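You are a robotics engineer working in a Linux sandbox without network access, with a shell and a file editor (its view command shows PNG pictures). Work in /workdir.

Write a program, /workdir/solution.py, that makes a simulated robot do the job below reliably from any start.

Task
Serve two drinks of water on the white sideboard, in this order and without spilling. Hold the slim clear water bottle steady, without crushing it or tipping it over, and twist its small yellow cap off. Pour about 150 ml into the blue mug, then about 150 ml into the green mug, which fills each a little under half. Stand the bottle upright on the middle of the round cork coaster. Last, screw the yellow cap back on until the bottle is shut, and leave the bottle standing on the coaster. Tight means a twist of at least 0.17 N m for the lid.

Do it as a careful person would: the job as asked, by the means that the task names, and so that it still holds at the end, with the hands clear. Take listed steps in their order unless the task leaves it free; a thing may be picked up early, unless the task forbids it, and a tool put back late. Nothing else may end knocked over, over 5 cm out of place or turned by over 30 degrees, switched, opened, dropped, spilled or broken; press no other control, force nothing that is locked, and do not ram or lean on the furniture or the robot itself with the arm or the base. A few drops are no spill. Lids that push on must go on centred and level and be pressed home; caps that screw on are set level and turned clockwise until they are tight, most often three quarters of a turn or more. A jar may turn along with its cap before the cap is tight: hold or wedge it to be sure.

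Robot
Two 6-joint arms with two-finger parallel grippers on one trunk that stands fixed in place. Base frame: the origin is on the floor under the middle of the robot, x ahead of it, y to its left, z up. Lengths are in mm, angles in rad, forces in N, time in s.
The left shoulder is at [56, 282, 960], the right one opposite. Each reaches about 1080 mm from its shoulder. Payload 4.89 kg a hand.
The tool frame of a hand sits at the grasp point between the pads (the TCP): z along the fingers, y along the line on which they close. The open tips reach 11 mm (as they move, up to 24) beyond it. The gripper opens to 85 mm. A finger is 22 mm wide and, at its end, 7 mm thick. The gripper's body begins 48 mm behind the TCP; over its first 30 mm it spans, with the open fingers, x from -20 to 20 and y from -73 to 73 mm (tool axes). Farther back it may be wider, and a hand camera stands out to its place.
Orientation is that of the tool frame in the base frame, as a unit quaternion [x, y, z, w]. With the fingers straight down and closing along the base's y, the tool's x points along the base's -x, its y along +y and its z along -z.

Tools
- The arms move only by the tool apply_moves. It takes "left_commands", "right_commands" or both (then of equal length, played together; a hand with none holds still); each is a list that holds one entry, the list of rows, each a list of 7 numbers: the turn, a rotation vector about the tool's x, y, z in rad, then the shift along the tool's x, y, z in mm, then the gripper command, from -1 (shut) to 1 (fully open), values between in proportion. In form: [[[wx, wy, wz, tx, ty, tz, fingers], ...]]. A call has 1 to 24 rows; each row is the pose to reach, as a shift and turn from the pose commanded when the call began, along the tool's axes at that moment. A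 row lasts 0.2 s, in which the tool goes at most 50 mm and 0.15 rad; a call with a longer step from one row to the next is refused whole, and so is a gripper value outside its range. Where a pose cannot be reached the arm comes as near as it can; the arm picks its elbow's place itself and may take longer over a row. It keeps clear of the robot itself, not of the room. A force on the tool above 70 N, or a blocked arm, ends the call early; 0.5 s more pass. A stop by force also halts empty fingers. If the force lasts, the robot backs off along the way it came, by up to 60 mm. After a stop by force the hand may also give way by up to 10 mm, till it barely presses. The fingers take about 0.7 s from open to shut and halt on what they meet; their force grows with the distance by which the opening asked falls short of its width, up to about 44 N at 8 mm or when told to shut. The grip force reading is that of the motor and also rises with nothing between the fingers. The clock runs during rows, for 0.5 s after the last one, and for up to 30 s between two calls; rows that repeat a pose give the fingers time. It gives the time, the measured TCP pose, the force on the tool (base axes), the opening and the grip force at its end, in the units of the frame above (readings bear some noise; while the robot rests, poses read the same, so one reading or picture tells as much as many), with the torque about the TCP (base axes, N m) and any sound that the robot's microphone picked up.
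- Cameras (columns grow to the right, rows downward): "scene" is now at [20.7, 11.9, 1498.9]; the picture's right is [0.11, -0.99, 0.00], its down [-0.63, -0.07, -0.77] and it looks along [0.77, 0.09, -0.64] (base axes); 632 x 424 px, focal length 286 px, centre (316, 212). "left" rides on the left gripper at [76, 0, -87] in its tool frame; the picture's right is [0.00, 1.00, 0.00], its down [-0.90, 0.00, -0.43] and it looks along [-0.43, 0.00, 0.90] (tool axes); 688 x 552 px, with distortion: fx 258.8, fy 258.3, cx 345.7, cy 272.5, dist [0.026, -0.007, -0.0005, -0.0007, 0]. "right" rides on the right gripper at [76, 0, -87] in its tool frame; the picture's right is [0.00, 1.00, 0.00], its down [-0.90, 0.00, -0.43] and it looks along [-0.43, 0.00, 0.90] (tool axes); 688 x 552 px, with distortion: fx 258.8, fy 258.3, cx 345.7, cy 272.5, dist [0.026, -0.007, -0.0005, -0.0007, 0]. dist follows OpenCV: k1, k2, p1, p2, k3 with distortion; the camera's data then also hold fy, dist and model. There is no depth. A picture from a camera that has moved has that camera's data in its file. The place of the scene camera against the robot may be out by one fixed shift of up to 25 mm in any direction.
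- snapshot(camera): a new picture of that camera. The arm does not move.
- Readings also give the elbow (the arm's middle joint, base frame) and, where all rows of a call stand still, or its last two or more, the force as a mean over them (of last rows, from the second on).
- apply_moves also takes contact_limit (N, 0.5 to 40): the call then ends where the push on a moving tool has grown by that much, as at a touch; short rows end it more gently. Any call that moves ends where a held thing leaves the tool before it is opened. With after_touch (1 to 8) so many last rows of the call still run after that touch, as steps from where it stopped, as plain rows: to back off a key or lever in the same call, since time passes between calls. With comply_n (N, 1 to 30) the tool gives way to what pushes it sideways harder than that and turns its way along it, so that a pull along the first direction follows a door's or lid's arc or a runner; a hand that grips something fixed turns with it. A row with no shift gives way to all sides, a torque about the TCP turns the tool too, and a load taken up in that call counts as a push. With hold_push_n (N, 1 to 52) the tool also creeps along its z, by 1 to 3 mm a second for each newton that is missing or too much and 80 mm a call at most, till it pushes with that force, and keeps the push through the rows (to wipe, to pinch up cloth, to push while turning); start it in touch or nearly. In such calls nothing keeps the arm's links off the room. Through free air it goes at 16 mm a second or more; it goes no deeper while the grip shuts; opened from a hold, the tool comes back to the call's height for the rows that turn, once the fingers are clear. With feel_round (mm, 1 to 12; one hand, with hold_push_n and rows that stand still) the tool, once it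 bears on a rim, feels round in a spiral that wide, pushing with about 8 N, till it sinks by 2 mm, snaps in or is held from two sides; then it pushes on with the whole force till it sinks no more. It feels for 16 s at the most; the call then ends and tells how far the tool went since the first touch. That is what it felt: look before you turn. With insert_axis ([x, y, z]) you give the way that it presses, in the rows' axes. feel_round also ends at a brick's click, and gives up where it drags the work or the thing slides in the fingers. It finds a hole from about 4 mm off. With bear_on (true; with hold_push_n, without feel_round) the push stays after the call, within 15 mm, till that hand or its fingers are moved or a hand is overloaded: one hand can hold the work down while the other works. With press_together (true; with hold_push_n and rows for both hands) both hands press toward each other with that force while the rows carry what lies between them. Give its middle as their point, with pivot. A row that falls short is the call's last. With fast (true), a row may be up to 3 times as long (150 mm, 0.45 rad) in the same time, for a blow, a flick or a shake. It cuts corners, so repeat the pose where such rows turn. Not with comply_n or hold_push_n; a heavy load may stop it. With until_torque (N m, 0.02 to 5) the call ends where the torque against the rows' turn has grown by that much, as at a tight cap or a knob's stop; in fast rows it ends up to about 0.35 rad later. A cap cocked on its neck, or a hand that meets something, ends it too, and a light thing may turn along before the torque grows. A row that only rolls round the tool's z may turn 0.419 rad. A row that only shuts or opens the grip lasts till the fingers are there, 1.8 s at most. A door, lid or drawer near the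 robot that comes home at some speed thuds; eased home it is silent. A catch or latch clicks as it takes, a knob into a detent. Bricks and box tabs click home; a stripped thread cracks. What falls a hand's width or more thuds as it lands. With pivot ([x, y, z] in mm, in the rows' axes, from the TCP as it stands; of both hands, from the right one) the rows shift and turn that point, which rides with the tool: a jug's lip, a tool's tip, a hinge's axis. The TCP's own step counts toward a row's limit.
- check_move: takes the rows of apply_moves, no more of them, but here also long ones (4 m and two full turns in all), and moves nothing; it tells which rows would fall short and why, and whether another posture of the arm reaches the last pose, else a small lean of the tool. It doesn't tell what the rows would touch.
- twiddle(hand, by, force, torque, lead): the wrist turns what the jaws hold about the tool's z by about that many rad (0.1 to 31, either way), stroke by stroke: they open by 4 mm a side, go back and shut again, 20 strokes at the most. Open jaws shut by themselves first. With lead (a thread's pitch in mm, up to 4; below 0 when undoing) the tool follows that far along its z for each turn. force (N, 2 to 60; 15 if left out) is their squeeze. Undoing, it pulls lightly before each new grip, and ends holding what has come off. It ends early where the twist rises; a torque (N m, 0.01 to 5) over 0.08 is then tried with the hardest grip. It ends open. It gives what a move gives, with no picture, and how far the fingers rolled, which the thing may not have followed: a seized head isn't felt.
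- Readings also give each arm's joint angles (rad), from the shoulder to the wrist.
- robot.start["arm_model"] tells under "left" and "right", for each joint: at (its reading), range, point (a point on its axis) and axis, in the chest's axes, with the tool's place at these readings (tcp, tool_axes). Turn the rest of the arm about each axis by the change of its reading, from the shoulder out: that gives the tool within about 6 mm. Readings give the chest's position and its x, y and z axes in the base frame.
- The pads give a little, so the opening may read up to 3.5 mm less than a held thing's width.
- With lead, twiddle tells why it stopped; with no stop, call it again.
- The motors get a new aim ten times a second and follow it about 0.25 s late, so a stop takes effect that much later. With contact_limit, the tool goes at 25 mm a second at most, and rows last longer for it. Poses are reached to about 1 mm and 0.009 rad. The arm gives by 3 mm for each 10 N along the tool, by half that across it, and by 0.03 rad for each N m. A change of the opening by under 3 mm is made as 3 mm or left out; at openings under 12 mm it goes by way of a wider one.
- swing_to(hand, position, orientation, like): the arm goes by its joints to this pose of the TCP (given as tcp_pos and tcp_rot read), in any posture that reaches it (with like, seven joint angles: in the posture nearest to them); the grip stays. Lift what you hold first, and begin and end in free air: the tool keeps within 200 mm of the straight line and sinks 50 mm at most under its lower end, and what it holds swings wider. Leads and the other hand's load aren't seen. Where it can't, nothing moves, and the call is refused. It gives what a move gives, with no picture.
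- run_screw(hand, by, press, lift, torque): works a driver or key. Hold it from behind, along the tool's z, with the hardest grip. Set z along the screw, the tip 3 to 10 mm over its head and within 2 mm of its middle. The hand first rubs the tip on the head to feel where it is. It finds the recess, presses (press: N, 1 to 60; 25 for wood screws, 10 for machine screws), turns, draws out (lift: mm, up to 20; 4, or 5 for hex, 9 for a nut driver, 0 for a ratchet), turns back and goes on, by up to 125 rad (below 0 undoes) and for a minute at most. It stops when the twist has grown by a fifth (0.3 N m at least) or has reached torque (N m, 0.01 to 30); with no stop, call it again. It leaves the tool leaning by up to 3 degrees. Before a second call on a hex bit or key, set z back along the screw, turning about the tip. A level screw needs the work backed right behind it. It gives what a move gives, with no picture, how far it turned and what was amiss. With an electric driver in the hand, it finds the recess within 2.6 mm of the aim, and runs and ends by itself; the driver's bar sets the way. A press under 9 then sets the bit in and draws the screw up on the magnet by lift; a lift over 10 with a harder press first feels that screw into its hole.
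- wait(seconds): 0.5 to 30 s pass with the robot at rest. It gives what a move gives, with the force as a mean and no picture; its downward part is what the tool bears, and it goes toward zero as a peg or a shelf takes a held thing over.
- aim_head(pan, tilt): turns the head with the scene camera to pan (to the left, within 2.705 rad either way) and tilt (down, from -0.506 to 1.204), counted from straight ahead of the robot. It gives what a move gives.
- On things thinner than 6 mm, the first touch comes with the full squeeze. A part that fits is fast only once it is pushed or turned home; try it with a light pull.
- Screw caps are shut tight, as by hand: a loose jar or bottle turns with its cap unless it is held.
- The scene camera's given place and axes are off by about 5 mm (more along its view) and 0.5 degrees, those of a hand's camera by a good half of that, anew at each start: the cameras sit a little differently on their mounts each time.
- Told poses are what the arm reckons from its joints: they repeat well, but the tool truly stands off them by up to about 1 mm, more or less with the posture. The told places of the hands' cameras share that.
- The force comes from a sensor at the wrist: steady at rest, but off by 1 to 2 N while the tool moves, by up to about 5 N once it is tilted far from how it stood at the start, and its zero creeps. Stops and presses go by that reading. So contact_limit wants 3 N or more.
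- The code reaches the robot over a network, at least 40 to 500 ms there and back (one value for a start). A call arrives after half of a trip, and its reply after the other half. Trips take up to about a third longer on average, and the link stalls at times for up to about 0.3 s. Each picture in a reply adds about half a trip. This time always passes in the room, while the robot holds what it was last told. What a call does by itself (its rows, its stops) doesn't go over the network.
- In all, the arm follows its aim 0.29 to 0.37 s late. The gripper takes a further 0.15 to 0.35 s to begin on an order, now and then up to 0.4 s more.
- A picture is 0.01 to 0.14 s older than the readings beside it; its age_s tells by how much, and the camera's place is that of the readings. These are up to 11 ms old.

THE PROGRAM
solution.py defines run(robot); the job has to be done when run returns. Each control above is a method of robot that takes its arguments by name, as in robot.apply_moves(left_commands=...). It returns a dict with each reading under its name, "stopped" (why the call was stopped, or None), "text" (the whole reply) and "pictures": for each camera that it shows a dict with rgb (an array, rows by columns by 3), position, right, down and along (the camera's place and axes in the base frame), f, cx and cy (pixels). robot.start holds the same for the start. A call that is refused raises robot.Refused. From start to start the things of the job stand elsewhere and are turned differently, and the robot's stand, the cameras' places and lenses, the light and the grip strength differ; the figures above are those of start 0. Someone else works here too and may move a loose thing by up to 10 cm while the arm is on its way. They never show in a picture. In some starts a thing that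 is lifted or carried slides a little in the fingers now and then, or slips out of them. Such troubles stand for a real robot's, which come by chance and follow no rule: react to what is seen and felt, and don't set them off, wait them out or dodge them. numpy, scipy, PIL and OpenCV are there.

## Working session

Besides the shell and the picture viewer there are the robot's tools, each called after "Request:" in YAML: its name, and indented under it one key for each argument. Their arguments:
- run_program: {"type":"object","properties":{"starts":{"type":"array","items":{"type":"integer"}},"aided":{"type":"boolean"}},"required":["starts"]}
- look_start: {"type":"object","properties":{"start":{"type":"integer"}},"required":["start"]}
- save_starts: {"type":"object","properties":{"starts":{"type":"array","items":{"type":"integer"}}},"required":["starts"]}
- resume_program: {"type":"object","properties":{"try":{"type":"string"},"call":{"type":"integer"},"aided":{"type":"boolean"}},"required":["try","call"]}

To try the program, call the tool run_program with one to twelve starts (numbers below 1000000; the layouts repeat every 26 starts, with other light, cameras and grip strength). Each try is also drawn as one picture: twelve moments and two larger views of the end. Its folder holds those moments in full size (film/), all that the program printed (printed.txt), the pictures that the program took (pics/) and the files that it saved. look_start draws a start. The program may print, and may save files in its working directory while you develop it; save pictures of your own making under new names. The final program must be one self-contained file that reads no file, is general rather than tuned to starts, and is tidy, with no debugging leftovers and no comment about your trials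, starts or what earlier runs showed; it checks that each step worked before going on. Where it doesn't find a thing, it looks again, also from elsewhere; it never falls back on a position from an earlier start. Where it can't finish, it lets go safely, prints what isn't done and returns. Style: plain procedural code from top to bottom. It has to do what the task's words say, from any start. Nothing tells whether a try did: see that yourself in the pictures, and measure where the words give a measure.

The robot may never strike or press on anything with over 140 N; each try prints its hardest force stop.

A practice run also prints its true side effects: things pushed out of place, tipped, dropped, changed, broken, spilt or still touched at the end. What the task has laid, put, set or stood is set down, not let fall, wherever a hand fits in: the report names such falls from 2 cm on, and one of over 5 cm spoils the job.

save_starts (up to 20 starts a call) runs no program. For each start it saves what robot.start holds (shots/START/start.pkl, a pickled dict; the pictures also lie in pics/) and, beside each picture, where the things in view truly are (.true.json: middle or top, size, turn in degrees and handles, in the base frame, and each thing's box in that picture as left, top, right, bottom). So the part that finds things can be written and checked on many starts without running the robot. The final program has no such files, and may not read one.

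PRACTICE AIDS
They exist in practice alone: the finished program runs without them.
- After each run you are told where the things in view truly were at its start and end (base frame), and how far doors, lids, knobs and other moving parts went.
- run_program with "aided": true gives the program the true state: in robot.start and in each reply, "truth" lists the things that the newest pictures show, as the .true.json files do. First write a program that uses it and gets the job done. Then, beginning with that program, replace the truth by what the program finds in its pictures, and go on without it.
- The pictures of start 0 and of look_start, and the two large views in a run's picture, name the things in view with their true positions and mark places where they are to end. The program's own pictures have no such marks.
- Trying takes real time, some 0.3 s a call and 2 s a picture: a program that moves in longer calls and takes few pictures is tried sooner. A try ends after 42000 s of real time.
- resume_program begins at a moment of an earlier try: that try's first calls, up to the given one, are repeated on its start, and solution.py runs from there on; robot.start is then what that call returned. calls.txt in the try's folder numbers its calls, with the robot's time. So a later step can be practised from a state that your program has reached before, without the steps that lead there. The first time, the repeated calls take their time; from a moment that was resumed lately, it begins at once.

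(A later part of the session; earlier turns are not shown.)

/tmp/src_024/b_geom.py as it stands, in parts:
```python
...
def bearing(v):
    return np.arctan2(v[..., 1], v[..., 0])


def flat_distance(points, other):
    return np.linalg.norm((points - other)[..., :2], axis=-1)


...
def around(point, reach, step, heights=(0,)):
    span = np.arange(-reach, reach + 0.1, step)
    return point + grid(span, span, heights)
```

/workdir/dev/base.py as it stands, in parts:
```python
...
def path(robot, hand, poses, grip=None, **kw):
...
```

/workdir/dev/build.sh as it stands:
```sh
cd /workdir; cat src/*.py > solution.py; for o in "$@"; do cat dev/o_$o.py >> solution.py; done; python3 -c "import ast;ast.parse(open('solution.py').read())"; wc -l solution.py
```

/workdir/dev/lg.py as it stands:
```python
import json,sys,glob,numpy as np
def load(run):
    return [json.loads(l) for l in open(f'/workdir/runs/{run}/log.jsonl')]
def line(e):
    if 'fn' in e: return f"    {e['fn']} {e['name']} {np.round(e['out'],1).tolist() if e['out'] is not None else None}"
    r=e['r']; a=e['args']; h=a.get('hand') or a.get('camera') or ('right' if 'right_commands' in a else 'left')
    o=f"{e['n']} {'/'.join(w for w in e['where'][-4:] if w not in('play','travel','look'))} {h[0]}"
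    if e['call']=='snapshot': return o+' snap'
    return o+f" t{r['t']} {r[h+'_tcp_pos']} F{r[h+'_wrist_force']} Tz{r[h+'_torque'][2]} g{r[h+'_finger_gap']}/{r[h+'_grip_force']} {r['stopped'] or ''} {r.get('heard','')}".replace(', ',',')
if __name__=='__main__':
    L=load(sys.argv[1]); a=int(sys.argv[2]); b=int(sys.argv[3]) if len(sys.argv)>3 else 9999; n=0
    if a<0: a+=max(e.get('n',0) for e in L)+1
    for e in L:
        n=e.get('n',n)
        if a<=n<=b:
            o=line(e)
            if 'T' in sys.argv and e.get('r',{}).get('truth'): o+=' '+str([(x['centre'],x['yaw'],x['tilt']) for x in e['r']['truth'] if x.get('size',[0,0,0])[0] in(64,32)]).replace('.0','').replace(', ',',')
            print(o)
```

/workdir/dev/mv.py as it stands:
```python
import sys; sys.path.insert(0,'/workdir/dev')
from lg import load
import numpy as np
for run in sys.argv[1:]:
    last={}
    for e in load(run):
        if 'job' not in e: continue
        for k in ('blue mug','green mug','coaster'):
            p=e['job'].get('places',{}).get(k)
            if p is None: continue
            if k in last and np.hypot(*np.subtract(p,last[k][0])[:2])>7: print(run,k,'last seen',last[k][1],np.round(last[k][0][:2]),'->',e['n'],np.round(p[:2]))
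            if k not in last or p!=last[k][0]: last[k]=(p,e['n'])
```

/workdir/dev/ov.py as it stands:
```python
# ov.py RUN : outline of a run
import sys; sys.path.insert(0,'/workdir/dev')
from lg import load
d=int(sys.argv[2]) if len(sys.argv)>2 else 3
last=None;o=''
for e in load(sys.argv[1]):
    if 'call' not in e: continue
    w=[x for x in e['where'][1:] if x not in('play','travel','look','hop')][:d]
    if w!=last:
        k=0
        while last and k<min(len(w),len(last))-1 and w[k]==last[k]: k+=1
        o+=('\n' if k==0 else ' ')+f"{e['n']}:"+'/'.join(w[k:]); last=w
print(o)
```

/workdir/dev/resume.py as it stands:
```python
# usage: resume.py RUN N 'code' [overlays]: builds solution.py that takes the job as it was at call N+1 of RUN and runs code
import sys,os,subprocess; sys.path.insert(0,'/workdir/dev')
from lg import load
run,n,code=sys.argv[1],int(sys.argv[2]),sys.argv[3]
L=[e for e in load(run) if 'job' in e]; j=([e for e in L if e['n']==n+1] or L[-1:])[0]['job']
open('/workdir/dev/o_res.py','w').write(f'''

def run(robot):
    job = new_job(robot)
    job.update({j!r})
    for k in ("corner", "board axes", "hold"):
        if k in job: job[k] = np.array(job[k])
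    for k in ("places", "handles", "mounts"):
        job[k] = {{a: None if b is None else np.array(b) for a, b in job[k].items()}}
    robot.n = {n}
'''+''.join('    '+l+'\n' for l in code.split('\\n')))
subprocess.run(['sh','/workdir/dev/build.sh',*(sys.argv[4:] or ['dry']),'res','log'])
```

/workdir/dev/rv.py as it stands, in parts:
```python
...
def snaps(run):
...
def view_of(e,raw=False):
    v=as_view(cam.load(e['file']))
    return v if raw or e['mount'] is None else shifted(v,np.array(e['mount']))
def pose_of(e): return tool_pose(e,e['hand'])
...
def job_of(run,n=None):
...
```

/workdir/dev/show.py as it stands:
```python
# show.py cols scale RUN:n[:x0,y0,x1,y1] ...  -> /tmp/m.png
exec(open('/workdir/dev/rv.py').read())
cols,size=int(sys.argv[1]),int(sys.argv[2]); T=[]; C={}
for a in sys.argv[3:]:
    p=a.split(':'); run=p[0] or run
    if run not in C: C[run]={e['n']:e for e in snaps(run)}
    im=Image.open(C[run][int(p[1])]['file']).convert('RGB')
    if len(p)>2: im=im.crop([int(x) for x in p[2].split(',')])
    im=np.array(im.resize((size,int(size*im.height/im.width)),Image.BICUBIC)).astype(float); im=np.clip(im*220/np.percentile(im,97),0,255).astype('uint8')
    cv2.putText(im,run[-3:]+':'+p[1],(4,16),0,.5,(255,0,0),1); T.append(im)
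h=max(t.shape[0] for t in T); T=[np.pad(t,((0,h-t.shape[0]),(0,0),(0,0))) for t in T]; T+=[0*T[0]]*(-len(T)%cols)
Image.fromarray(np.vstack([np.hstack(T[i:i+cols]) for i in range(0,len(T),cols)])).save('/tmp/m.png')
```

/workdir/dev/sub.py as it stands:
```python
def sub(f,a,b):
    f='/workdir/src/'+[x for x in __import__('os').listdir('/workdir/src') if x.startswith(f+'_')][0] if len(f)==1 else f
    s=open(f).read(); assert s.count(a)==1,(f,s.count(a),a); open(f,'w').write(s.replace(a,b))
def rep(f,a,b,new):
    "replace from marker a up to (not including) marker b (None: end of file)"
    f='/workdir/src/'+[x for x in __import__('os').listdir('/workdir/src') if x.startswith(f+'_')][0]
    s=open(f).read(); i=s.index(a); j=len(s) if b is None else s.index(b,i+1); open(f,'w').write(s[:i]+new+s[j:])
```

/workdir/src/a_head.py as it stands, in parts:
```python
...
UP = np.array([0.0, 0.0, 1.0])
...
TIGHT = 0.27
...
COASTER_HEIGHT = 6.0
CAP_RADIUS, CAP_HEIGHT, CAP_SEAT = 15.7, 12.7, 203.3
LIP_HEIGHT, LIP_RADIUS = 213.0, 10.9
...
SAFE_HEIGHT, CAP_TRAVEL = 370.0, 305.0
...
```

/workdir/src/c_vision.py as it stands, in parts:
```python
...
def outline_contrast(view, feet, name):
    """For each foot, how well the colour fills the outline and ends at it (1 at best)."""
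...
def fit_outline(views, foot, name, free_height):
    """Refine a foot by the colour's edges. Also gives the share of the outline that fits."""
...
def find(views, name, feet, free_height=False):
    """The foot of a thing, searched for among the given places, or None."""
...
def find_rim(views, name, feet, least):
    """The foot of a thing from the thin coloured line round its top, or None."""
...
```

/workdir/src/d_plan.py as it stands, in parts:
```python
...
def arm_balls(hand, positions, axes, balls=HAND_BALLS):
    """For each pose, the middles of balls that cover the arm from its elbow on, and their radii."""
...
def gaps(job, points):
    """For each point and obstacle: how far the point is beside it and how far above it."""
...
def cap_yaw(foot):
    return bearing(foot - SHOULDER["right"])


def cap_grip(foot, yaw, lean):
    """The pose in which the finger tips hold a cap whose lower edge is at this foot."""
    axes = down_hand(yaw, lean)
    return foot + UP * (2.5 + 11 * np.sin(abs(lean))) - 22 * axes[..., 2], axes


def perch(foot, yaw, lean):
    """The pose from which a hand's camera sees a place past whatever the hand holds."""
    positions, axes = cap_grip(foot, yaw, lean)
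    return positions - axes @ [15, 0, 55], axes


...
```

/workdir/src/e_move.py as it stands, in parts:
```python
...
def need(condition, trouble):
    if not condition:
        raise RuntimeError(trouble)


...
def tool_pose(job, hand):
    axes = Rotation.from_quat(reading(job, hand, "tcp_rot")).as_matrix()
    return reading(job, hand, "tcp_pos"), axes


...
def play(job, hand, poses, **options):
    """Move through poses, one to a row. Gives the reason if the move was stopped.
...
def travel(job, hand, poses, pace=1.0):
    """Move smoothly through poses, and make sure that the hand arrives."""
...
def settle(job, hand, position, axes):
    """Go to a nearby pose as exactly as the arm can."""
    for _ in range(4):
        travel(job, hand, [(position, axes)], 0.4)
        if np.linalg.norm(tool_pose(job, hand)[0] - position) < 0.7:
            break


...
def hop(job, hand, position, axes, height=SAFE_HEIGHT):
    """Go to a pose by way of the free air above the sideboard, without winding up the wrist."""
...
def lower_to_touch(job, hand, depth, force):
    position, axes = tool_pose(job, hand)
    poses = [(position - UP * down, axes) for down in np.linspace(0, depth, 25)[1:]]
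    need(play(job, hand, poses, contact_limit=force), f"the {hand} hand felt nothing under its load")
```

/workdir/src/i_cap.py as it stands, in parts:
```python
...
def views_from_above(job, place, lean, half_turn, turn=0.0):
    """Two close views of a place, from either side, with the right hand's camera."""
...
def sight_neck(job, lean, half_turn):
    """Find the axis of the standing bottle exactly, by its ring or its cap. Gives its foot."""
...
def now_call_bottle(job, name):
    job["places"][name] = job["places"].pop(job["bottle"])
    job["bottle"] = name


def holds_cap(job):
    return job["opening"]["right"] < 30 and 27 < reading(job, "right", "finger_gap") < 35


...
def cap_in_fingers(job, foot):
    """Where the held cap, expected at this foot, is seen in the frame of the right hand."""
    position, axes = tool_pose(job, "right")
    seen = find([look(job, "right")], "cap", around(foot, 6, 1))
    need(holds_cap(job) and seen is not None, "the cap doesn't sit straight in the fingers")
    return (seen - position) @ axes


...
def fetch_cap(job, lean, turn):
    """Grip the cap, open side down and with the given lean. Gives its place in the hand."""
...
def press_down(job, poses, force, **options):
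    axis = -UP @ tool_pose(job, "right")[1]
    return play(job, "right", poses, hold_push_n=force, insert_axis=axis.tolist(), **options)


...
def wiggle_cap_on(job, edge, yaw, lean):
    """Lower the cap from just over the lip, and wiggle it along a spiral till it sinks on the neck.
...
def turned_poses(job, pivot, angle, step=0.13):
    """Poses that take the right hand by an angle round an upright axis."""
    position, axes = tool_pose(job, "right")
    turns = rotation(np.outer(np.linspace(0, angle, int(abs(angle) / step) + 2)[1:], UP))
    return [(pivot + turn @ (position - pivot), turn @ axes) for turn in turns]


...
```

```bash
cd /workdir && python3 - <<'E' | head -50
exec(open('/workdir/dev/rv.py').read())
for run in sorted(os.listdir('/workdir/runs')):
    if run<'017' or not os.path.exists(f'/workdir/runs/{run}/log.jsonl'): continue
    L=[e for e in load(run) if 'n' in e and e['call']!='snapshot']; g=None
    for a,b in zip(L,L[1:]):
        if 'grip_cap' in a['where'] and 'set_cap_on' in a['where']: g=a
        if g and 'set_cap_on' in a['where'] and 'press_down' in a['where'] and 'job' in a:
            j=a['job']; print(run,a['n'],'%.1f'%(a['r']['right_tcp_pos'][2]-g['r']['right_tcp_pos'][2]),'cap z %.1f bottle z %.1f'%(j['places']['cap'][2]-j['corner'][2], j['places']['open bottle'][2]-j['corner'][2]))
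E
```

```text
020_start103 182 212.6 cap z 0.0 bottle z 6.7
020_start111 164 212.6 cap z 0.0 bottle z 5.8
020_start111 165 212.7 cap z 0.0 bottle z 5.8
020_start111 199 218.7 cap z 0.0 bottle z 5.8
020_start111 200 218.8 cap z 0.0 bottle z 5.8
020_start111 232 218.6 cap z 0.0 bottle z 5.8
020_start111 233 211.9 cap z 0.0 bottle z 5.8
020_start111 264 212.3 cap z 0.0 bottle z 5.8
020_start111 265 211.8 cap z 0.0 bottle z 5.8
020_start39 238 212.3 cap z 0.0 bottle z 5.7
020_start48 209 212.4 cap z 0.0 bottle z 6.5
021_start109 185 212.4 cap z 0.0 bottle z 5.5
021_start130 147 212.2 cap z 0.0 bottle z 5.7
021_start90 179 212.4 cap z 0.0 bottle z 4.8
023_start111 197 212.6 cap z 0.0 bottle z 5.5
024_start133 219 218.4 cap z 0.0 bottle z 5.9
024_start133 220 218.7 cap z 0.0 bottle z 5.9
024_start133 251 212.4 cap z 0.0 bottle z 5.9
024_start140 216 212.5 cap z 0.0 bottle z 5.7
024_start156 232 212.4 cap z 0.0 bottle z 5.8
024_start157 212 212.3 cap z 0.0 bottle z 6.0
025_start188 236 212.7 cap z 0.0 bottle z 6.1
025_start195 291 212.4 cap z 0.0 bottle z 5.9
025_start207 244 218.8 cap z 0.0 bottle z 5.4
025_start207 245 219.1 cap z 0.0 bottle z 5.4
025_start207 276 218.7 cap z 0.0 bottle z 5.4
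025_start207 277 218.9 cap z 0.0 bottle z 5.4
025_start207 310 218.8 cap z 0.0 bottle z 5.4
025_start207 311 218.8 cap z 0.0 bottle z 5.4
027_start194 436 208.4 cap z -0.3 bottle z 5.8
027_start199 223 218.6 cap z 0.1 bottle z 5.7
027_start199 224 218.7 cap z 0.1 bottle z 5.7
027_start199 279 218.8 cap z -0.1 bottle z 5.7
027_start199 280 219.0 cap z -0.1 bottle z 5.7
027_start199 309 218.7 cap z 0.1 bottle z 5.7
027_start199 310 218.8 cap z 0.1 bottle z 5.7
027_start199 362 218.8 cap z -0.0 bottle z 5.7
027_start199 363 218.9 cap z -0.0 bottle z 5.7
027_start199 421 218.7 cap z 0.2 bottle z 5.7
027_start199 422 212.7 cap z 0.2 bottle z 5.7
027_start202 226 218.8 cap z 1.1 bottle z 5.5
027_start202 227 212.4 cap z 1.1 bottle z 5.5
027_start207 265 212.5 cap z 0.7 bottle z 5.0
```

```bash
cd /workdir && dev/l 027_start194 424 446 | cut -c1-200; python3 dev/show.py 4 320 027_start194:430:244,260,444,420 :432:244,260,444,420 :293:244,260,444,420 :321:244,260,444,420 027_start199:250:244,260,444,420 :333:244,260,444,420 027_start207:235:244,260,444,420 024_start156:200:244,260,444,420 :202:244,260,444,420 025_start207:213:244,260,444,420 :338:244,260,444,420 :362:244,260,444,420
```

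```text
424 fetch_cap/pick_cap_up r t945.2 [650.1,155.9,881.2] F[0.5,0.3,-0.1] Tz-0.01 g50.3/0.0  
425 set_cap_on/fetch_cap/pick_cap_up r t947.5 [649.8,155.9,844.6] F[0.5,0.6,-0.2] Tz-0.01 g50.3/0.0  
426 grip_cap/settle r t948.9 [649.8,155.7,840.6] F[0.7,0.6,0.1] Tz0.0 g50.3/0.1  
427 pick_cap_up/grip_cap/set_fingers r t950.7 [649.8,155.7,840.6] F[0.6,0.7,0.1] Tz0.01 g36.3/0.0  
428 pick_cap_up/grip_cap/set_fingers r t952.5 [650.4,156.3,840.6] F[0.7,0.5,-0.3] Tz0.01 g31.2/17.5  
429 set_cap_on/fetch_cap/cap_in_fingers r snap
    find ['cap'] [650.8, 156.5, 816.2]
430 set_cap_on/hop r t958.4 [645.4,-442.6,1121.4] F[0.3,0.7,-0.4] Tz0.0 g31.2/18.0  
431 set_cap_on/hop r t960.0 [646.2,-550.2,1105.5] F[0.7,0.4,-0.3] Tz-0.01 g31.2/17.5  
432 close_bottle/set_cap_on/cap_in_fingers r snap
    find ['cap'] [645.5, -550.5, 1081.0]
433 close_bottle/set_cap_on r t961.9 [641.3,-564.0,1063.6] F[0.5,0.5,-0.2] Tz0.0 g31.2/17.6  
434 set_cap_on/settle r t963.3 [641.3,-563.9,1063.6] F[0.5,0.3,-0.4] Tz0.0 g31.2/17.6  
435 close_bottle/set_cap_on/lower_to_touch r t968.4 [641.6,-564.2,1049.0] F[1.0,0.5,0.1] Tz0.01 g31.2/17.8 STOP 22  force 
436 close_bottle/set_cap_on/press_down r t970.8 [641.8,-564.4,1049.0] F[0.9,0.9,6.3] Tz-0.01 g31.2/17.4  
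437 close_bottle/screw_cap_down/set_fingers r t972.2 [641.2,-563.9,1049.0] F[2.0,0.3,6.1] Tz-0.01 g31.2/30.2  
438 screw_cap_down/twist/press_down r t977.8 [642.0,-564.4,1046.9] F[0.7,0.4,28.4] Tz0.03 g31.2/30.1  
439 close_bottle/close_bottle/screw_cap_down r t978.8 [642.0,-564.4,1047.0] F[1.9,-0.4,10.6] Tz0.0 g31.2/30.3  
440 close_bottle/screw_cap_down/set_fingers r t981.0 [641.9,-564.4,1047.0] F[1.1,0.6,-0.4] Tz0.0 g42.1/0.0  
441 close_bottle/screw_cap_down r t986.7 [640.5,-564.5,1042.2] F[0.6,0.6,-0.7] Tz-0.01 g42.1/0.1  
442 close_bottle/screw_cap_down r t987.9 [640.5,-563.4,1046.7] F[1.0,0.7,-0.6] Tz0.01 g42.1/0.1  
443 grip_cap/settle r t989.3 [641.5,-564.2,1048.5] F[0.3,0.6,-0.6] Tz0.01 g42.1/0.0  
444 screw_cap_down/grip_cap/set_fingers r t991.1 [641.5,-564.1,1048.5] F[0.4,0.6,-0.5] Tz0.01 g35.9/0.1  
445 screw_cap_down/grip_cap/set_fingers r t992.9 [641.6,-564.2,1048.6] F[1.0,0.2,-0.6] Tz0.0 g31.2/26.0  
446 screw_cap_down/twist/press_down r t996.8 [641.4,-565.7,1047.3] F[-0.5,0.3,3.2] Tz-0.05 g31.2/26.1 STOP 15  torque grewTraceback (most recent call last):
  File "/workdir/dev/show.py", line 7, in <module>
    im=Image.open(C[run][int(p[1])]['file']).convert('RGB')
                  ~~~~~~^^^^^^^^^^^
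KeyError: 430
```

View /tmp/m.png

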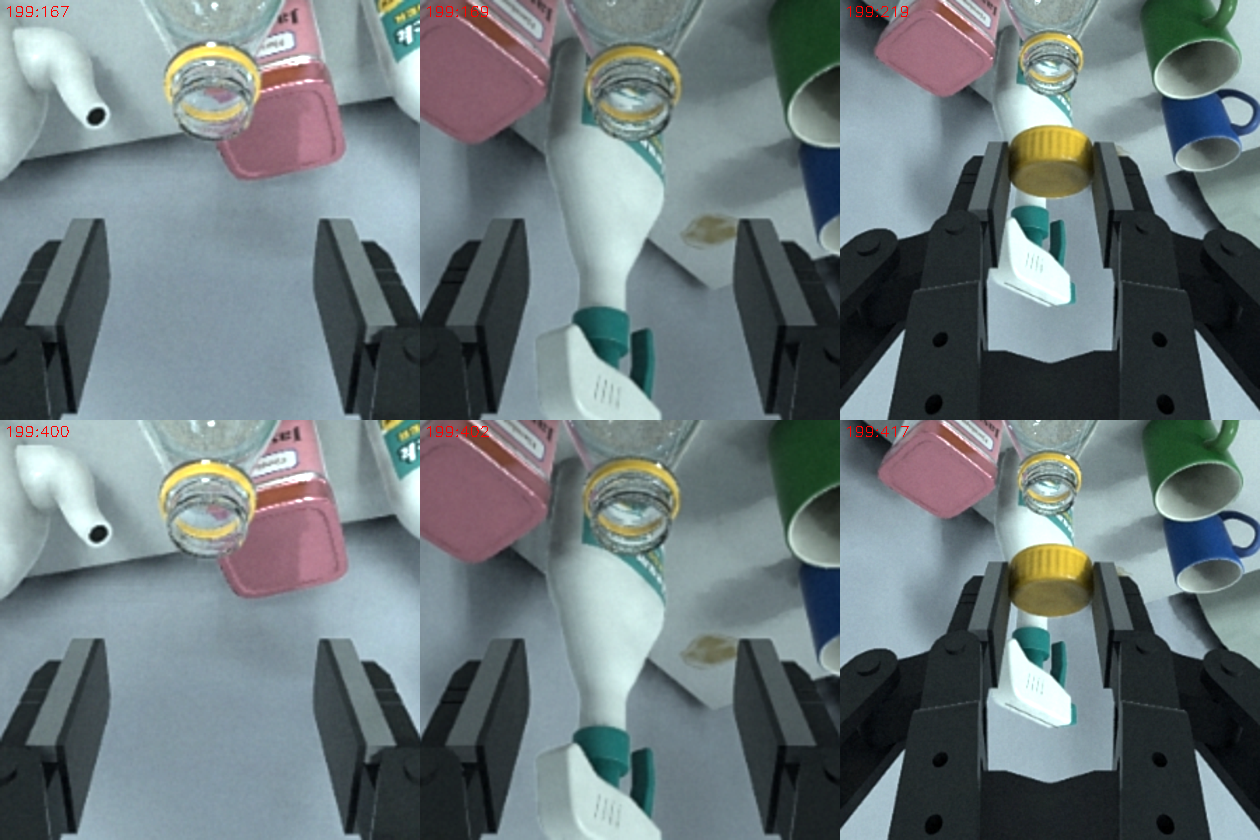

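```bash
cd /workdir && python3 dev/show.py 4 300 027_start194:429:264,270,424,400 :432:264,270,424,400 :293:264,270,424,400 :321:264,270,424,400 027_start199:250:264,270,424,400 :333:264,270,424,400 027_start207:235:264,270,424,400 024_start156:200:264,270,424,400 :202:264,270,424,400 025_start207:213:264,270,424,400 :338:264,270,424,400 :362:264,270,424,400; dev/l 027_start194 1 500 | grep -E "find \['(open|shut) bottle" | tail -8; dev/l 027_start194 1 500 | grep -E "lower_to_touch" | cut -c1-110
```

```text
    find ['shut bottle'] None
    find ['shut bottle'] None
    find ['shut bottle'] [929.5, -0.1, 815.4]
    find ['shut bottle'] [930.6, 1.2, 815.4]
    find ['shut bottle'] [931.9, 0.6, 816.6]
    find ['shut bottle'] [930.8, 1.5, 816.5]
    find ['shut bottle'] [-0.2, 0.4, -112.7]
    find ['shut bottle'] [-0.2, 0.4, -112.7]Traceback (most recent call last):
  File "/workdir/dev/show.py", line 7, in <module>
    im=Image.open(C[run][int(p[1])]['file']).convert('RGB')
                  ~~~~~~^^^^^^^^^^^
KeyError: 200
Traceback (most recent call last):
  File "/workdir/dev/lg.py", line 18, in <module>
    print(o)
    ~~~~~^^^
BrokenPipeError: [Errno 32] Broken pipe
Traceback (most recent call last):
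  File "/workdir/dev/lg.py", line 18, in <module>
    print(o)
    ~~~~~^^^
BrokenPipeError: [Errno 32] Broken pipe
```

View /tmp/m.png

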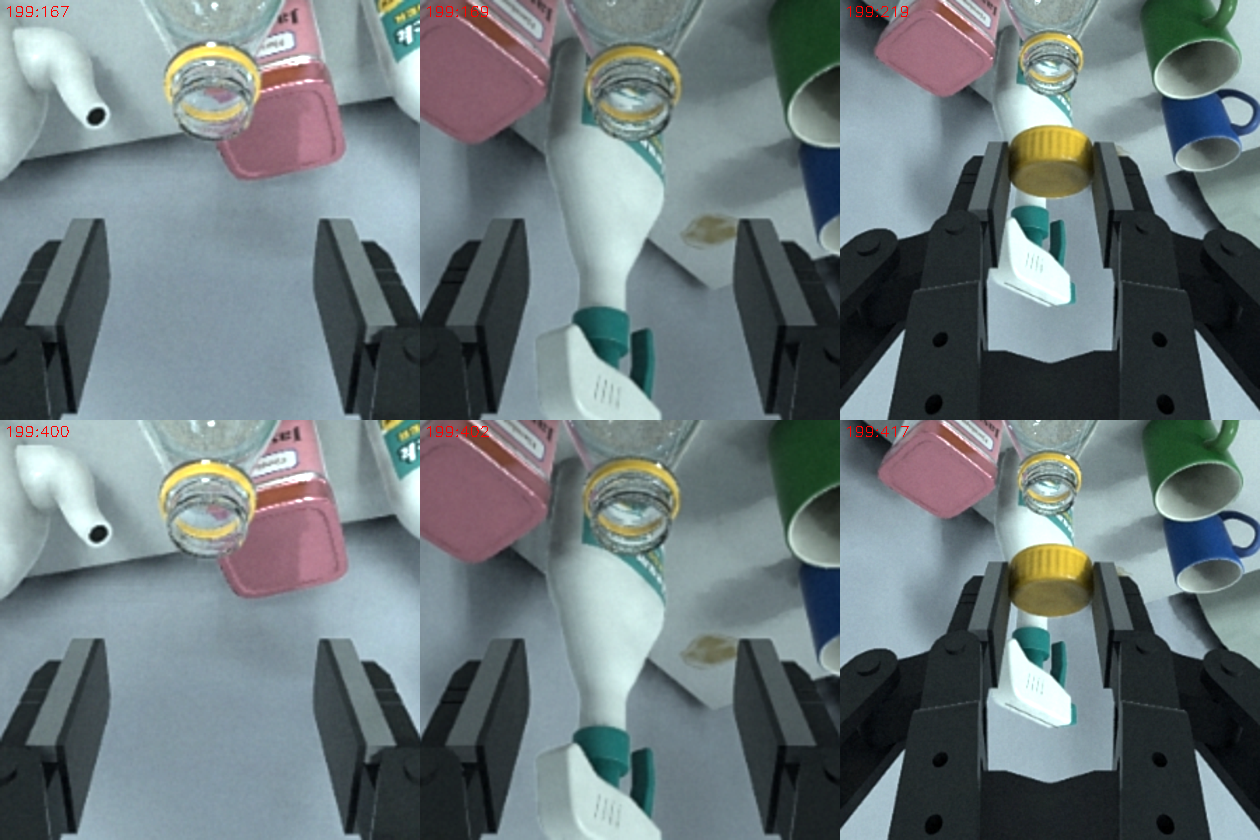

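```bash
cd /workdir && cat > dev/cf.py <<'E'
exec(open('/workdir/dev/rv.py').read())
D=[]
for run in sorted(os.listdir('/workdir/runs')):
    if run<'020' or not os.path.exists(f'/workdir/runs/{run}/log.jsonl'): continue
    try: S=snaps(run)
    except Exception: continue
    for e in S:
        if 'cap_in_fingers' in e['where']:
            p,A=pose_of(e); foot=p-cap_grip(np.zeros(3),bearing(-A[:,0]),np.arccos(-A[2,2]))[0]
            D.append((run,e['n'],e,foot,p,A))
pickle.dump(D,open('/tmp/cf.pkl','wb'))
for run,n,e,foot,p,A in D:
    v=view_of(e); feet=around(foot,6,1); c=outline_contrast(v,feet,'cap'); f,share=fit_outline([v],feet[c.argmax()],'cap',False)
    if c.max()<.6 or share<.7 or np.linalg.norm(f-foot)>1.5: print(run,n,'low' if p[2]<900 else 'top','%.2f %.2f'%(c.max(),share),(f-foot)@A)
print(len(D))
E
python3 dev/cf.py | head -50; dev/l 027_start194 1 500 2>/dev/null | grep -E "lower_to_touch" | cut -c1-110; cat dev/l
```

```text
020_start111 260 top 1.00 0.63 [-0.2  0.3  0. ]
020_start39 209 top 1.00 0.87 [-1.6 -0.  -0. ]
020_start39 232 low 1.00 0.65 [ 0.3 -0.3 -0. ]
020_start48 175 top 1.00 0.76 [-2.1 -0.5  0. ]
021_start109 181 top 1.00 0.61 [ 0.7 -0.5 -0. ]
023_start111 190 low 1.00 0.76 [2.1 0.1 0. ]
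023_start111 193 top 1.00 0.76 [ 2.1  0.7 -0. ]
024_start133 247 top 1.00 0.61 [-0.2  0.3 -0. ]
024_start140 212 top 1.00 0.70 [ 1.2 -0.3  0. ]
024_start156 202 top 0.96 0.43 [-2.9  0.2 -0. ]
024_start156 228 top 1.00 0.70 [ 0.7  0.1 -0. ]
024_start157 208 top 1.00 0.67 [ 0.8  0.1 -0. ]
025_start188 232 top 0.93 0.57 [-0.5 -0.3  0.1]
025_start195 260 low 1.00 0.65 [ 0.2 -0.   0. ]
025_start195 262 top 1.00 0.63 [-6.4 -0.2  0. ]
025_start207 213 top 1.00 0.83 [-1.9  0.4  0. ]
025_start207 267 low 1.00 0.98 [ 1.6 -0.1 -0. ]
025_start207 301 low 1.00 0.91 [ 1.6 -0.7  0. ]
025_start207 336 low 1.00 0.96 [ 2.2 -0.  -0. ]
025_start207 360 low 1.00 0.91 [ 1.4 -0.5  0. ]
025_start207 362 top 1.00 0.65 [-1.7  0.6 -0. ]
027_start194 293 low 0.88 0.52 [ 0.6  0.3 -0. ]
027_start194 321 low 0.82 0.54 [-0.2  0.1  0. ]
027_start194 347 low 0.85 0.41 [ 0.8  0.8 -0. ]
027_start194 373 low 0.88 0.43 [0.7 0.2 0. ]
027_start194 399 low 0.84 0.76 [0.3 2.  0. ]
027_start194 402 top 1.00 0.57 [-1.1  0.1 -0. ]
027_start194 429 low 0.86 0.57 [ 0.1 -0.4 -0. ]
027_start194 432 top 1.00 0.67 [0.6 0.5 0. ]
027_start199 217 low 0.91 0.59 [-0.9 -0.1  0.4]
027_start199 219 top 0.93 0.61 [-0.4  0.   0.2]
027_start199 250 low 0.84 0.52 [-0.2 -0.3  0.1]
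027_start199 273 low 0.91 0.57 [-0.3 -0.3  0.1]
027_start199 275 top 0.93 0.67 [-0.   0.1  0. ]
027_start199 303 low 0.89 0.57 [ 0.4 -0.1 -0.2]
027_start199 305 top 0.91 0.61 [ 0.2  0.  -0.1]
027_start199 333 low 0.90 0.54 [ 0.8  0.1 -0.3]
027_start199 356 low 0.89 0.63 [-1.  -0.3  0.4]
027_start199 358 top 0.92 0.57 [ 0.1 -0.1 -0. ]
027_start199 389 low 0.90 0.48 [-0.6  0.3  0.3]
027_start199 415 low 0.87 0.59 [ 0.1 -0.1 -0. ]
027_start199 417 top 0.93 0.59 [ 0.4 -0.2 -0.2]
027_start202 220 low 0.98 0.61 [0.2 0.  0. ]
027_start202 222 top 1.00 0.67 [-0. -0. -0.]
027_start207 235 low 1.00 0.54 [0.7 0.1 0. ]
027_start207 259 low 0.98 0.63 [ 0.6 -0.  -0. ]
027_start207 261 top 1.00 0.61 [ 0.2  0.2 -0. ]
82
python3 /workdir/dev/lg.py "$@" | sed 's/; the commanded pose[^[]*//; s/stopped in row/STOP/; s/(right hand): the//; s/(left hand): the//; s/ by the amount asked//; s/on the tool changed by as much as was asked//' | cut -c1-210 | head -60
```

```bash
cd /workdir && python3 dev/lg.py 027_start194 1 500 | grep -E "lower_to_touch|find \['(open|shut) bottle'\] \[[0-9]{3}" | cut -c1-120 | head -40; python3 dev/show.py 3 400 027_start194:429:264,270,424,400 :432:264,270,424,400 :402:264,270,424,400 && echo ok
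```

```text
    find ['shut bottle'] [930.7, 0.3, 815.4]
    find ['shut bottle'] [929.5, -0.1, 815.4]
    find ['shut bottle'] [930.6, 1.2, 815.4]
    find ['shut bottle'] [931.9, 0.6, 816.6]
    find ['shut bottle'] [930.8, 1.5, 816.5]
41 stand_nearby/set_bottle_down/lower_to_touch l t68.7 [724.7,-3.8,929.1] F[1.2,0.3,-2.9] Tz0.06 g57.7/13.3 stopped in r
    find ['shut bottle'] [726.4, -4.6, 816.6]
    find ['shut bottle'] [726.3, -4.5, 816.7]
    find ['shut bottle'] [725.2, -5.9, 817.5]
74 open_bottle/put_cap_down/lower_to_touch r t177.9 [655.5,154.0,842.3] F[0.4,0.1,0.6] Tz0.0 g31.6/19.4 stopped in row 1
    find ['open bottle'] [725.6, -5.1, 816.4]
    find ['open bottle'] [726.9, -4.8, 816.7]
133 stand_nearby/set_bottle_down/lower_to_touch l t274.8 [671.9,-330.5,929.7] F[0.7,1.3,-2.0] Tz-0.01 g57.3/12.1 stopped
    find ['open bottle'] [673.7, -330.7, 816.4]
    find ['open bottle'] [670.8, -331.4, 816.3]
164 stand_on_coaster/set_bottle_down/lower_to_touch r t331.6 [642.1,-564.6,934.7] F[-5.1,1.0,-2.3] Tz0.07 g57.7/15.7 sto
    find ['open bottle'] [641.9, -564.4, 822.4]
    find ['open bottle'] [642.0, -564.5, 822.4]
195 turn_cap_over/put_cap_down/lower_to_touch r t388.6 [667.5,154.4,841.3] F[0.4,-0.2,1.0] Tz0.01 g31.2/17.6 stopped in 
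209 close_bottle/turn_cap_over/lower_to_touch r t424.4 [681.0,139.4,842.3] F[1.4,-0.5,1.8] Tz0.11 g31.6/17.7 stopped in 
219 close_bottle/turn_cap_over/lower_to_touch r t450.6 [674.2,147.1,842.6] F[1.1,-0.1,2.2] Tz0.1 g31.6/18.3 stopped in r
244 turn_cap_over/put_cap_down/lower_to_touch r t506.2 [667.3,154.4,842.1] F[0.3,0.0,0.8] Tz0.0 g31.6/18.0 stopped in ro
259 fetch_cap/turn_cap_over/lower_to_touch r t545.2 [680.4,139.5,841.7] F[0.9,-0.5,2.2] Tz0.09 g31.6/18.2 stopped in row
266 fetch_cap/turn_cap_over/lower_to_touch r t567.2 [673.5,146.8,842.2] F[1.3,-0.7,1.7] Tz0.08 g31.6/18.1 stopped in row
295 free_cap_hand/put_cap_down/lower_to_touch r t634.7 [652.1,156.0,841.6] F[0.3,0.3,0.6] Tz0.0 g31.2/18.0 stopped in ro
323 free_cap_hand/put_cap_down/lower_to_touch r t702.2 [652.2,155.0,840.0] F[0.5,-0.3,0.3] Tz0.0 g31.2/17.7 stopped in r
349 free_cap_hand/put_cap_down/lower_to_touch r t766.2 [652.0,155.2,840.9] F[0.6,0.3,0.9] Tz0.0 g31.2/17.6 stopped in ro
375 free_cap_hand/put_cap_down/lower_to_touch r t830.7 [652.6,155.8,840.8] F[0.9,0.4,0.3] Tz0.0 g31.2/17.9 stopped in ro
405 free_cap_hand/put_cap_down/lower_to_touch r t904.9 [652.5,155.8,839.7] F[0.7,0.7,0.0] Tz0.01 g31.2/17.0 stopped in r
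435 close_bottle/set_cap_on/lower_to_touch r t968.4 [641.6,-564.2,1049.0] F[1.0,0.5,0.1] Tz0.01 g31.2/17.8 stopped in ro
    find ['shut bottle'] [641.8, -566.2, 822.4]
ok
```

View /tmp/m.png

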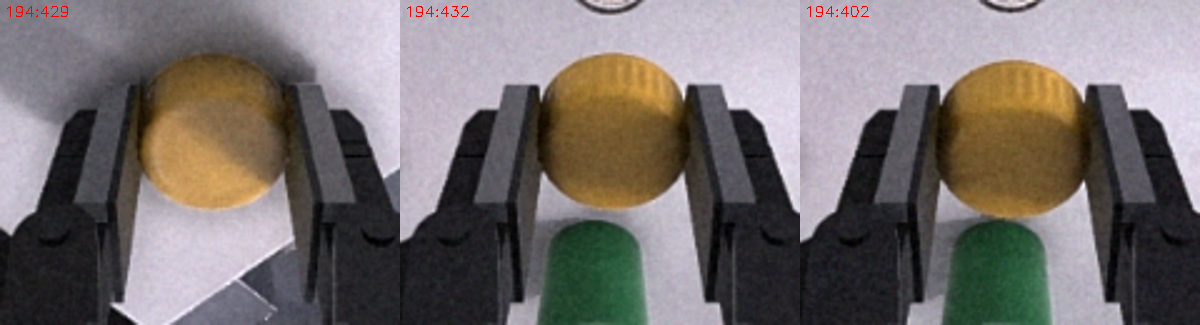

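```bash
cd /workdir && python3 - <<'E'
import sys; sys.path.insert(0,'dev')
from sub import sub,rep
rep('i','def wiggle_cap_on(','def turned_poses','''def lower_cap_on(job, edge, yaw, lean):
    """Lower the cap from just over the lip till it sinks on to the neck. Gives its lower edge.

    Where it lands on the lip, it is lifted and tried at the likeliest place that is left.
    """
    spots = around(edge, 3, 0.25)
    odds = np.exp(-flat_distance(spots, edge) ** 2 / 3)
    for _ in range(16):
        settle(job, "right", *cap_grip(spots[odds.argmax()], yaw, lean))
        lower_to_touch(job, "right", 20, 5)
        need(holds_cap(job), "the cap has slipped from the fingers")
        reached = edge + tool_pose(job, "right")[0] - cap_grip(edge, yaw, lean)[0]
        if reached[2] < edge[2] - 7.5:
            return reached
        odds *= 1 - 0.95 * np.exp(-flat_distance(spots, reached) ** 2)
    raise RuntimeError("the cap doesn't go over the neck")


def set_cap_on(job, foot, yaw, lean):
    """Fetch the cap and set it over the neck. Gives the place of its lower edge."""
    hold = fetch_cap(job, lean, yaw - cap_yaw(foot))
    board = tool_pose(job, "right")[0] - cap_grip(np.zeros(3), yaw, lean)[0]
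    edge = np.r_[foot[:2], board[2] + COASTER_HEIGHT + LIP_HEIGHT + 4]
    above, axes = cap_grip(edge, yaw, lean)
    hop(job, "right", *perch(foot + UP * CAP_SEAT, yaw, lean), CAP_TRAVEL)
    slid = cap_in_fingers(job, edge + tool_pose(job, "right")[0] - above) - hold
    need(np.linalg.norm(slid) < 1.8, "the cap has slid in the fingers")
    travel(job, "right", [(above + UP * 12, axes), (above, axes)], 0.6)
    seat = lower_cap_on(job, edge, yaw, lean)
    now_call_bottle(job, "shut bottle")
    del job["places"]["cap"]
    job["turned"] = 0.0
    return seat + UP


''')
rep('i','def press_down(','def ease_off','')
sub('i','''    stopped = press_down(job, turned_poses(job, pivot, -angle, step), push,
                         until_torque=TIGHT - wound_up)
''','''    stopped = play(job, "right", turned_poses(job, pivot, -angle, step), hold_push_n=push,
                   insert_axis=(-UP @ axes).tolist(), until_torque=TIGHT - wound_up)
''')
sub('i','''"cap", around(foot, 6, 1))''','''"cap", around(foot, 6, 1), least=0.3)''')
sub('c','def find(views, name, feet, free_height=False):','def find(views, name, feet, free_height=False, least=0.55):')
sub('c','return foot if share >= 0.55 else None','return foot if share >= least else None')
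rep('i','def sight_neck(','def now_call_bottle','''def sight_neck(job, lean, half_turn):
    """Find the axis of the standing bottle exactly, by its ring or its cap. Gives its foot."""
    foot = job["places"][job["bottle"]]
    views = views_from_above(job, foot + UP * CAP_SEAT, lean, half_turn)
    if job["bottle"] == "shut bottle":
        foot = find(views, "shut bottle", around(foot, 12, 1, np.arange(-4, 5)), True)
    elif (foot := find_rim(views, "open bottle", around(foot, 14, 0.5), 0.5)) is not None:
        foot = find_rim(views, "open bottle", around(foot, 4, 0.5, np.arange(-4, 5)), 0.5)
    need(foot is not None, "the top of the bottle is not to be seen")
    return foot


''')
E
python3 dev/mv.py 027_start202 | head; python3 dev/ov.py 027_start202 | sed -n 5,12p | cut -c1-700
```

```text
027_start202 green mug last seen 123 [ 746. -221.] -> 168 [ 754. -206.]
027_start202 green mug last seen 168 [ 754. -206.] -> 244 [ 759. -193.]
57:open_bottle/lift_cap_off 58:put_cap_down 59:put_cap_down/lower_to_touch 60:let_go_of_cap 62:free_cap_hand/rest
63:pour/aim_at_mug/look_again 70:hold_firmly 71:carry 74:look_again 76:aim_at_mug 77:aim_at_mug/measure_hold 78:tip_out/tilt_bottle 80:tilt_bottle 81:aim_at_mug/look_again 83:hold_firmly 84:carry 87:look_again 89:aim_at_mug 90:aim_at_mug/measure_hold 91:tip_out/tilt_bottle 93:tilt_bottle
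94:stand_on_coaster/hold_firmly/measure_hold 95:look_again 97:look_again/search_from_above 102:carry_over/carry 103:look_again 105:set_bottle_down/measure_hold 106:settle 109:lower_to_touch 110:grip_afresh/set_fingers 112:centre_on_bottle 116:grip_bottle
121:close_bottle/look_again 123:pick_cap_up/sight_cap 127:pick_cap_up 129:pick_cap_up/grip_cap 135:turn_cap_over/put_cap_down 139:rest 140:release_bottle 144:sight_cap 148:turn_cap_over 149:turn_cap_over/grip_cap 153:turn_cap_over 154:turn_cap_over/lower_to_touch 155:set_fingers 156:turn_cap_over 157:turn_cap_over/grip_cap 160:turn_cap_over 161:turn_cap_over/lower_to_touch 162:set_fingers 163:let_go_of_cap 165:free_cap_hand/rest 166:close_bottle/look_again 168:sight_neck 174:set_cap_on 228:screw_cap_down 239:free_cap_hand 242:take_bottle 259:take_cap_on_bottle 268:screw_cap_down
271:leave_bottle/free_cap_hand/let_go_of_cap 273:rest 274:free_bottle_hand/release_bottle 278:look_again
```

```bash
cd /workdir && dev/l 027_start202 146 163 | cut -c1-130; python3 - <<'E' | head -30
exec(open('/workdir/dev/rv.py').read())
run='027_start202'; job=job_of(run,148); print(job['places'],job['handles'])
C={e['n']:e for e in load(run) if 'n' in e}
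j=dict(job,clutter=[],places={'green mug':job['places']['green mug']})
for n in (148,150,153,154,156,157,160,161):
    p,A=tool_pose({'now':C[n]['r']},'right'); m,r=arm_balls('right',p,A); b,a=gaps(j,m); g=np.hypot(b,np.maximum(a,0))[:,2:]-r[:,None]
    k=np.unravel_index(g.argmin(),g.shape); print(n,'%.1f'%g.min(),k[1],(m[k[0]]-p)@A,r[k[0]],m[k[0]])
E
```

```text
146 sight_cap/views_from_above r t314.3 [747.7,-340.3,902.1] F[-0.2,0.2,0.0] Tz0.02 g50.8/0.0  
147 turn_cap_over/sight_cap/views_from_above r snap
    find ['cap'] [737.0, -348.6, 824.2]
148 turn_cap_over/hop r t320.1 [730.4,-356.4,887.6] F[-0.8,3.0,4.2] Tz-0.24 g50.8/0.0  
149 grip_cap/settle r t322.1 [730.9,-356.2,849.7] F[-0.6,2.9,4.3] Tz-0.23 g50.8/0.0  
150 grip_cap/settle r t323.5 [729.9,-356.3,849.8] F[-0.3,3.0,4.1] Tz-0.2 g50.8/0.1  
151 turn_cap_over/grip_cap/set_fingers r t325.4 [729.9,-356.3,849.8] F[-0.4,3.1,4.2] Tz-0.22 g36.8/0.0  
152 turn_cap_over/grip_cap/set_fingers r t328.0 [729.9,-356.3,849.8] F[-0.4,2.7,4.7] Tz-0.2 g31.2/19.7  
153 close_bottle/turn_cap_over r t333.3 [750.1,-333.4,857.3] F[-1.2,-2.6,0.4] Tz0.0 g31.2/19.1  
154 close_bottle/turn_cap_over/lower_to_touch r t336.1 [750.2,-333.3,849.6] F[-0.2,-1.4,0.6] Tz-0.06 g31.2/18.7 STOP 11  force 
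155 close_bottle/turn_cap_over/set_fingers r t338.1 [750.2,-333.5,849.4] F[-0.5,-2.4,0.0] Tz-0.04 g40.4/0.0  
156 close_bottle/turn_cap_over r t343.1 [723.4,-362.9,849.7] F[-0.7,3.4,4.5] Tz-0.25 g40.4/0.2  
157 grip_cap/settle r t344.6 [723.4,-363.0,849.7] F[-0.7,3.6,4.0] Tz-0.29 g40.4/0.2  
158 turn_cap_over/grip_cap/set_fingers r t346.5 [723.4,-363.0,849.7] F[-0.6,3.4,4.0] Tz-0.27 g36.4/0.1  
159 turn_cap_over/grip_cap/set_fingers r t349.1 [723.4,-363.0,849.7] F[-0.9,3.6,4.0] Tz-0.29 g30.8/18.9  
160 close_bottle/turn_cap_over r t354.2 [743.8,-341.6,866.3] F[-0.7,-1.3,-0.2] Tz-0.03 g30.8/18.5  
161 close_bottle/turn_cap_over/lower_to_touch r t358.8 [743.7,-341.6,850.2] F[-0.2,-2.0,0.6] Tz-0.11 g30.8/18.6 STOP 19  force 
162 close_bottle/turn_cap_over/set_fingers r t360.6 [743.7,-341.6,850.2] F[-0.1,-1.7,0.1] Tz-0.1 g40.0/0.1  
163 turn_cap_over/let_go_of_cap/set_fingers r t362.5 [743.7,-341.6,850.1] F[-0.5,-1.6,-0.6] Tz-0.07 g50.1/0.1  
{'blue mug': array([1008.3,  173.8,  822.6]), 'green mug': array([ 746. , -220.7,  822.6]), 'coaster': array([730.7, -16.1, 822.6]), 'open bottle': array([729.3, -16.3, 828.2]), 'cap': array([ 737. , -348.6,  824.2])} {'blue mug': array([1. , 0.1, 0. ]), 'green mug': array([0.5, 0.8, 0. ])}
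148 62.9 0 [-0. 46.  2.] 13.0 [ 697.1 -324.6  886.2]
150 62.9 0 [ 0. 46.  2.] 13.0 [ 696.7 -324.5  848.3]
153 -9.8 0 [ -0.  46. -70.] 16.0 [ 748.2 -265.8  906.8]
154 -9.9 0 [ -0.  46. -70.] 16.0 [ 748.4 -265.7  899. ]
156 71.6 0 [-0. 46.  2.] 13.0 [ 690.3 -331.   848.4]
157 71.7 0 [-0. 46.  2.] 13.0 [ 690.3 -331.1  848.4]
160 -1.5 0 [ -0.  46. -70.] 16.0 [ 742.  -274.   915.8]
161 -1.5 0 [ -0.  46. -70.] 16.0 [ 741.9 -274.   899.7]
```

```bash
cd /workdir && python3 dev/resume.py 027_start199 221 'attempt(job, free_cap_hand)\nwork_through(job, STEPS[5:])' dry
```

```text
1756 solution.py
```

Request:
resume_program:
  try: "027_start199"
  call: 221

```text
start 199: the program ran to its end; ended at 693 s after 132 calls; force stops 0; side effects: none; picture: runs/030_start199/film.png
truly, at the start (base frame, mm): still water bottle middle [685.0, 441.0, 918.0], turned -127.0 degrees; mug middle [803.0, 301.0, 859.0], turned -168.0 degrees; mug middle [790.0, 140.0, 859.0], turned -131.0 degrees; coaster middle [868.0, -11.0, 814.0], turned 13.0 degrees; lid middle [685.0, 441.0, 1021.0], turned -127.0 degrees
truly, at the end (base frame, mm): still water bottle middle [869.0, -9.0, 924.0], turned 169.0 degrees; mug middle [803.0, 301.0, 859.0], turned -168.0 degrees; mug middle [790.0, 140.0, 859.0], turned -131.0 degrees; coaster middle [869.0, -11.0, 814.0], turned 12.0 degrees; lid middle [869.0, -9.0, 1027.0], turned -167.0 degrees
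truly, parts that move: spray bottle trigger turns from 0 (shut) to 20 (open) degrees: -0 at the start, -0 to -0 on the way, -0 at the end; top sideboard drawer slides from 0 (shut) to 338 (open) mm: 0 at the start, 0 to 0 on the way, 0 at the end
```

```bash
cd /workdir && python3 dev/lg.py 030_start199 222 400 | grep -E "lower_cap_on|twist|ease_off|screw_cap_down r" | sed 's/; the commanded.*//; s/stopped in row/STOP/; s/(right hand): the//; s/close_bottle\///g' | cut -c1-140 | head -70
```

```text
    plan_twist [] [0.4, 0.6]
252 lower_cap_on/settle r t513.5 [862.5,-17.3,1061.6] F[-0.6,0.1,-0.4] Tz-0.01 g31.2/17.6  
253 set_cap_on/lower_cap_on/lower_to_touch r t516.3 [862.2,-17.4,1057.5] F[0.1,-0.3,0.9] Tz0.03 g31.2/18.0 STOP 11  force on the tool change
254 lower_cap_on/settle r t517.7 [863.8,-17.8,1060.9] F[-0.3,0.1,-0.7] Tz-0.01 g31.2/17.5  
255 lower_cap_on/settle r t519.1 [862.9,-18.0,1062.1] F[-0.5,0.2,-0.9] Tz0.0 g31.2/17.2  
256 set_cap_on/lower_cap_on/lower_to_touch r t523.5 [863.0,-18.1,1051.0] F[-0.7,0.3,1.1] Tz-0.03 g31.2/17.4 STOP 19  force on the tool chang
258 screw_cap_down/twist r t527.8 [858.4,-9.3,1050.0] F[-0.3,-1.4,28.0] Tz0.04 g31.2/29.4  
259 screw_cap_down/ease_off r t528.8 [858.9,-9.3,1050.1] F[-1.3,-0.8,13.6] Tz0.01 g31.2/28.9  
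260 screw_cap_down/ease_off r t529.8 [859.0,-9.2,1050.2] F[-0.3,-0.6,7.8] Tz0.02 g31.2/28.8  
261 screw_cap_down/ease_off r t530.9 [859.1,-8.8,1050.3] F[0.0,-0.2,5.3] Tz0.01 g31.2/29.4  
262 screw_cap_down/ease_off r t531.9 [859.4,-8.9,1050.3] F[-0.1,0.6,3.6] Tz0.02 g31.2/28.9  
264 screw_cap_down r t537.2 [861.2,-18.1,1047.8] F[0.2,-0.2,-0.6] Tz0.04 g42.5/0.0  
268 screw_cap_down/twist r t544.9 [858.7,-9.3,1050.6] F[-1.8,-0.3,26.9] Tz0.04 g31.6/24.7  
269 screw_cap_down/ease_off r t546.0 [858.5,-9.2,1050.7] F[0.0,-0.2,15.5] Tz0.02 g31.6/24.6  
270 screw_cap_down/ease_off r t547.0 [859.5,-8.9,1050.9] F[-1.2,-0.1,10.1] Tz0.01 g31.6/24.7  
271 screw_cap_down/ease_off r t548.0 [859.8,-9.3,1050.9] F[-0.9,0.0,4.9] Tz0.02 g31.6/24.4  
272 screw_cap_down/ease_off r t549.1 [859.9,-9.1,1050.9] F[-0.6,-0.6,2.9] Tz0.0 g31.6/24.4  
274 screw_cap_down r t554.1 [863.3,-17.0,1048.7] F[-0.6,0.0,-0.7] Tz-0.01 g41.7/0.0  
281 screw_cap_down/twist r t566.1 [858.3,-8.2,1050.0] F[-2.2,-1.4,27.7] Tz-0.02 g31.6/26.5  
282 screw_cap_down/ease_off r t567.1 [858.3,-7.7,1050.0] F[-0.5,-1.0,13.4] Tz0.05 g31.6/26.3  
283 screw_cap_down/ease_off r t568.2 [858.8,-7.8,1050.1] F[-1.1,-0.1,7.5] Tz0.02 g31.6/26.0  
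284 screw_cap_down/ease_off r t569.2 [858.8,-7.4,1049.9] F[-0.8,0.6,4.8] Tz-0.02 g31.6/26.3  
285 screw_cap_down/ease_off r t570.2 [858.9,-7.6,1049.9] F[-0.7,0.5,3.4] Tz0.01 g31.6/25.9  
287 screw_cap_down r t575.5 [861.6,-18.2,1048.1] F[0.0,0.3,-0.3] Tz0.01 g42.5/0.0  
291 screw_cap_down/twist r t584.0 [858.7,-9.0,1048.7] F[0.4,-0.8,28.1] Tz0.19 g31.6/29.3  
292 screw_cap_down/ease_off r t585.1 [858.8,-8.9,1048.7] F[0.4,-0.5,14.9] Tz-0.02 g31.6/29.7  
293 screw_cap_down/ease_off r t586.1 [859.2,-8.5,1048.8] F[-0.1,0.4,7.9] Tz-0.07 g31.6/29.7  
294 screw_cap_down/ease_off r t587.1 [859.3,-9.4,1049.0] F[-0.4,0.6,5.5] Tz-0.04 g31.6/28.8  
295 screw_cap_down/ease_off r t588.1 [859.3,-9.4,1049.1] F[0.0,0.4,3.3] Tz-0.04 g31.6/29.2  
297 screw_cap_down r t593.0 [862.6,-17.8,1046.9] F[-0.7,0.3,-0.5] Tz-0.03 g42.5/0.2  
303 screw_cap_down/twist r t602.9 [858.8,-14.7,1050.3] F[-1.0,0.1,1.4] Tz-0.07 g31.6/29.7 STOP 5  torque grew by the amount asked
304 screw_cap_down/twist r t604.4 [858.9,-14.6,1050.1] F[-1.6,-0.9,2.8] Tz0.01 g31.6/29.4 STOP 4  torque grew by the amount asked
337 screw_cap_down/twist r t660.8 [865.0,-17.2,1047.9] F[-1.0,0.6,-0.5] Tz-0.3 g31.6/17.6 STOP 3  torque grew by the amount asked
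338 screw_cap_down/twist r t662.4 [864.6,-17.1,1047.8] F[0.6,0.3,0.0] Tz0.03 g31.6/17.4 STOP 5  torque grew by the amount asked
```

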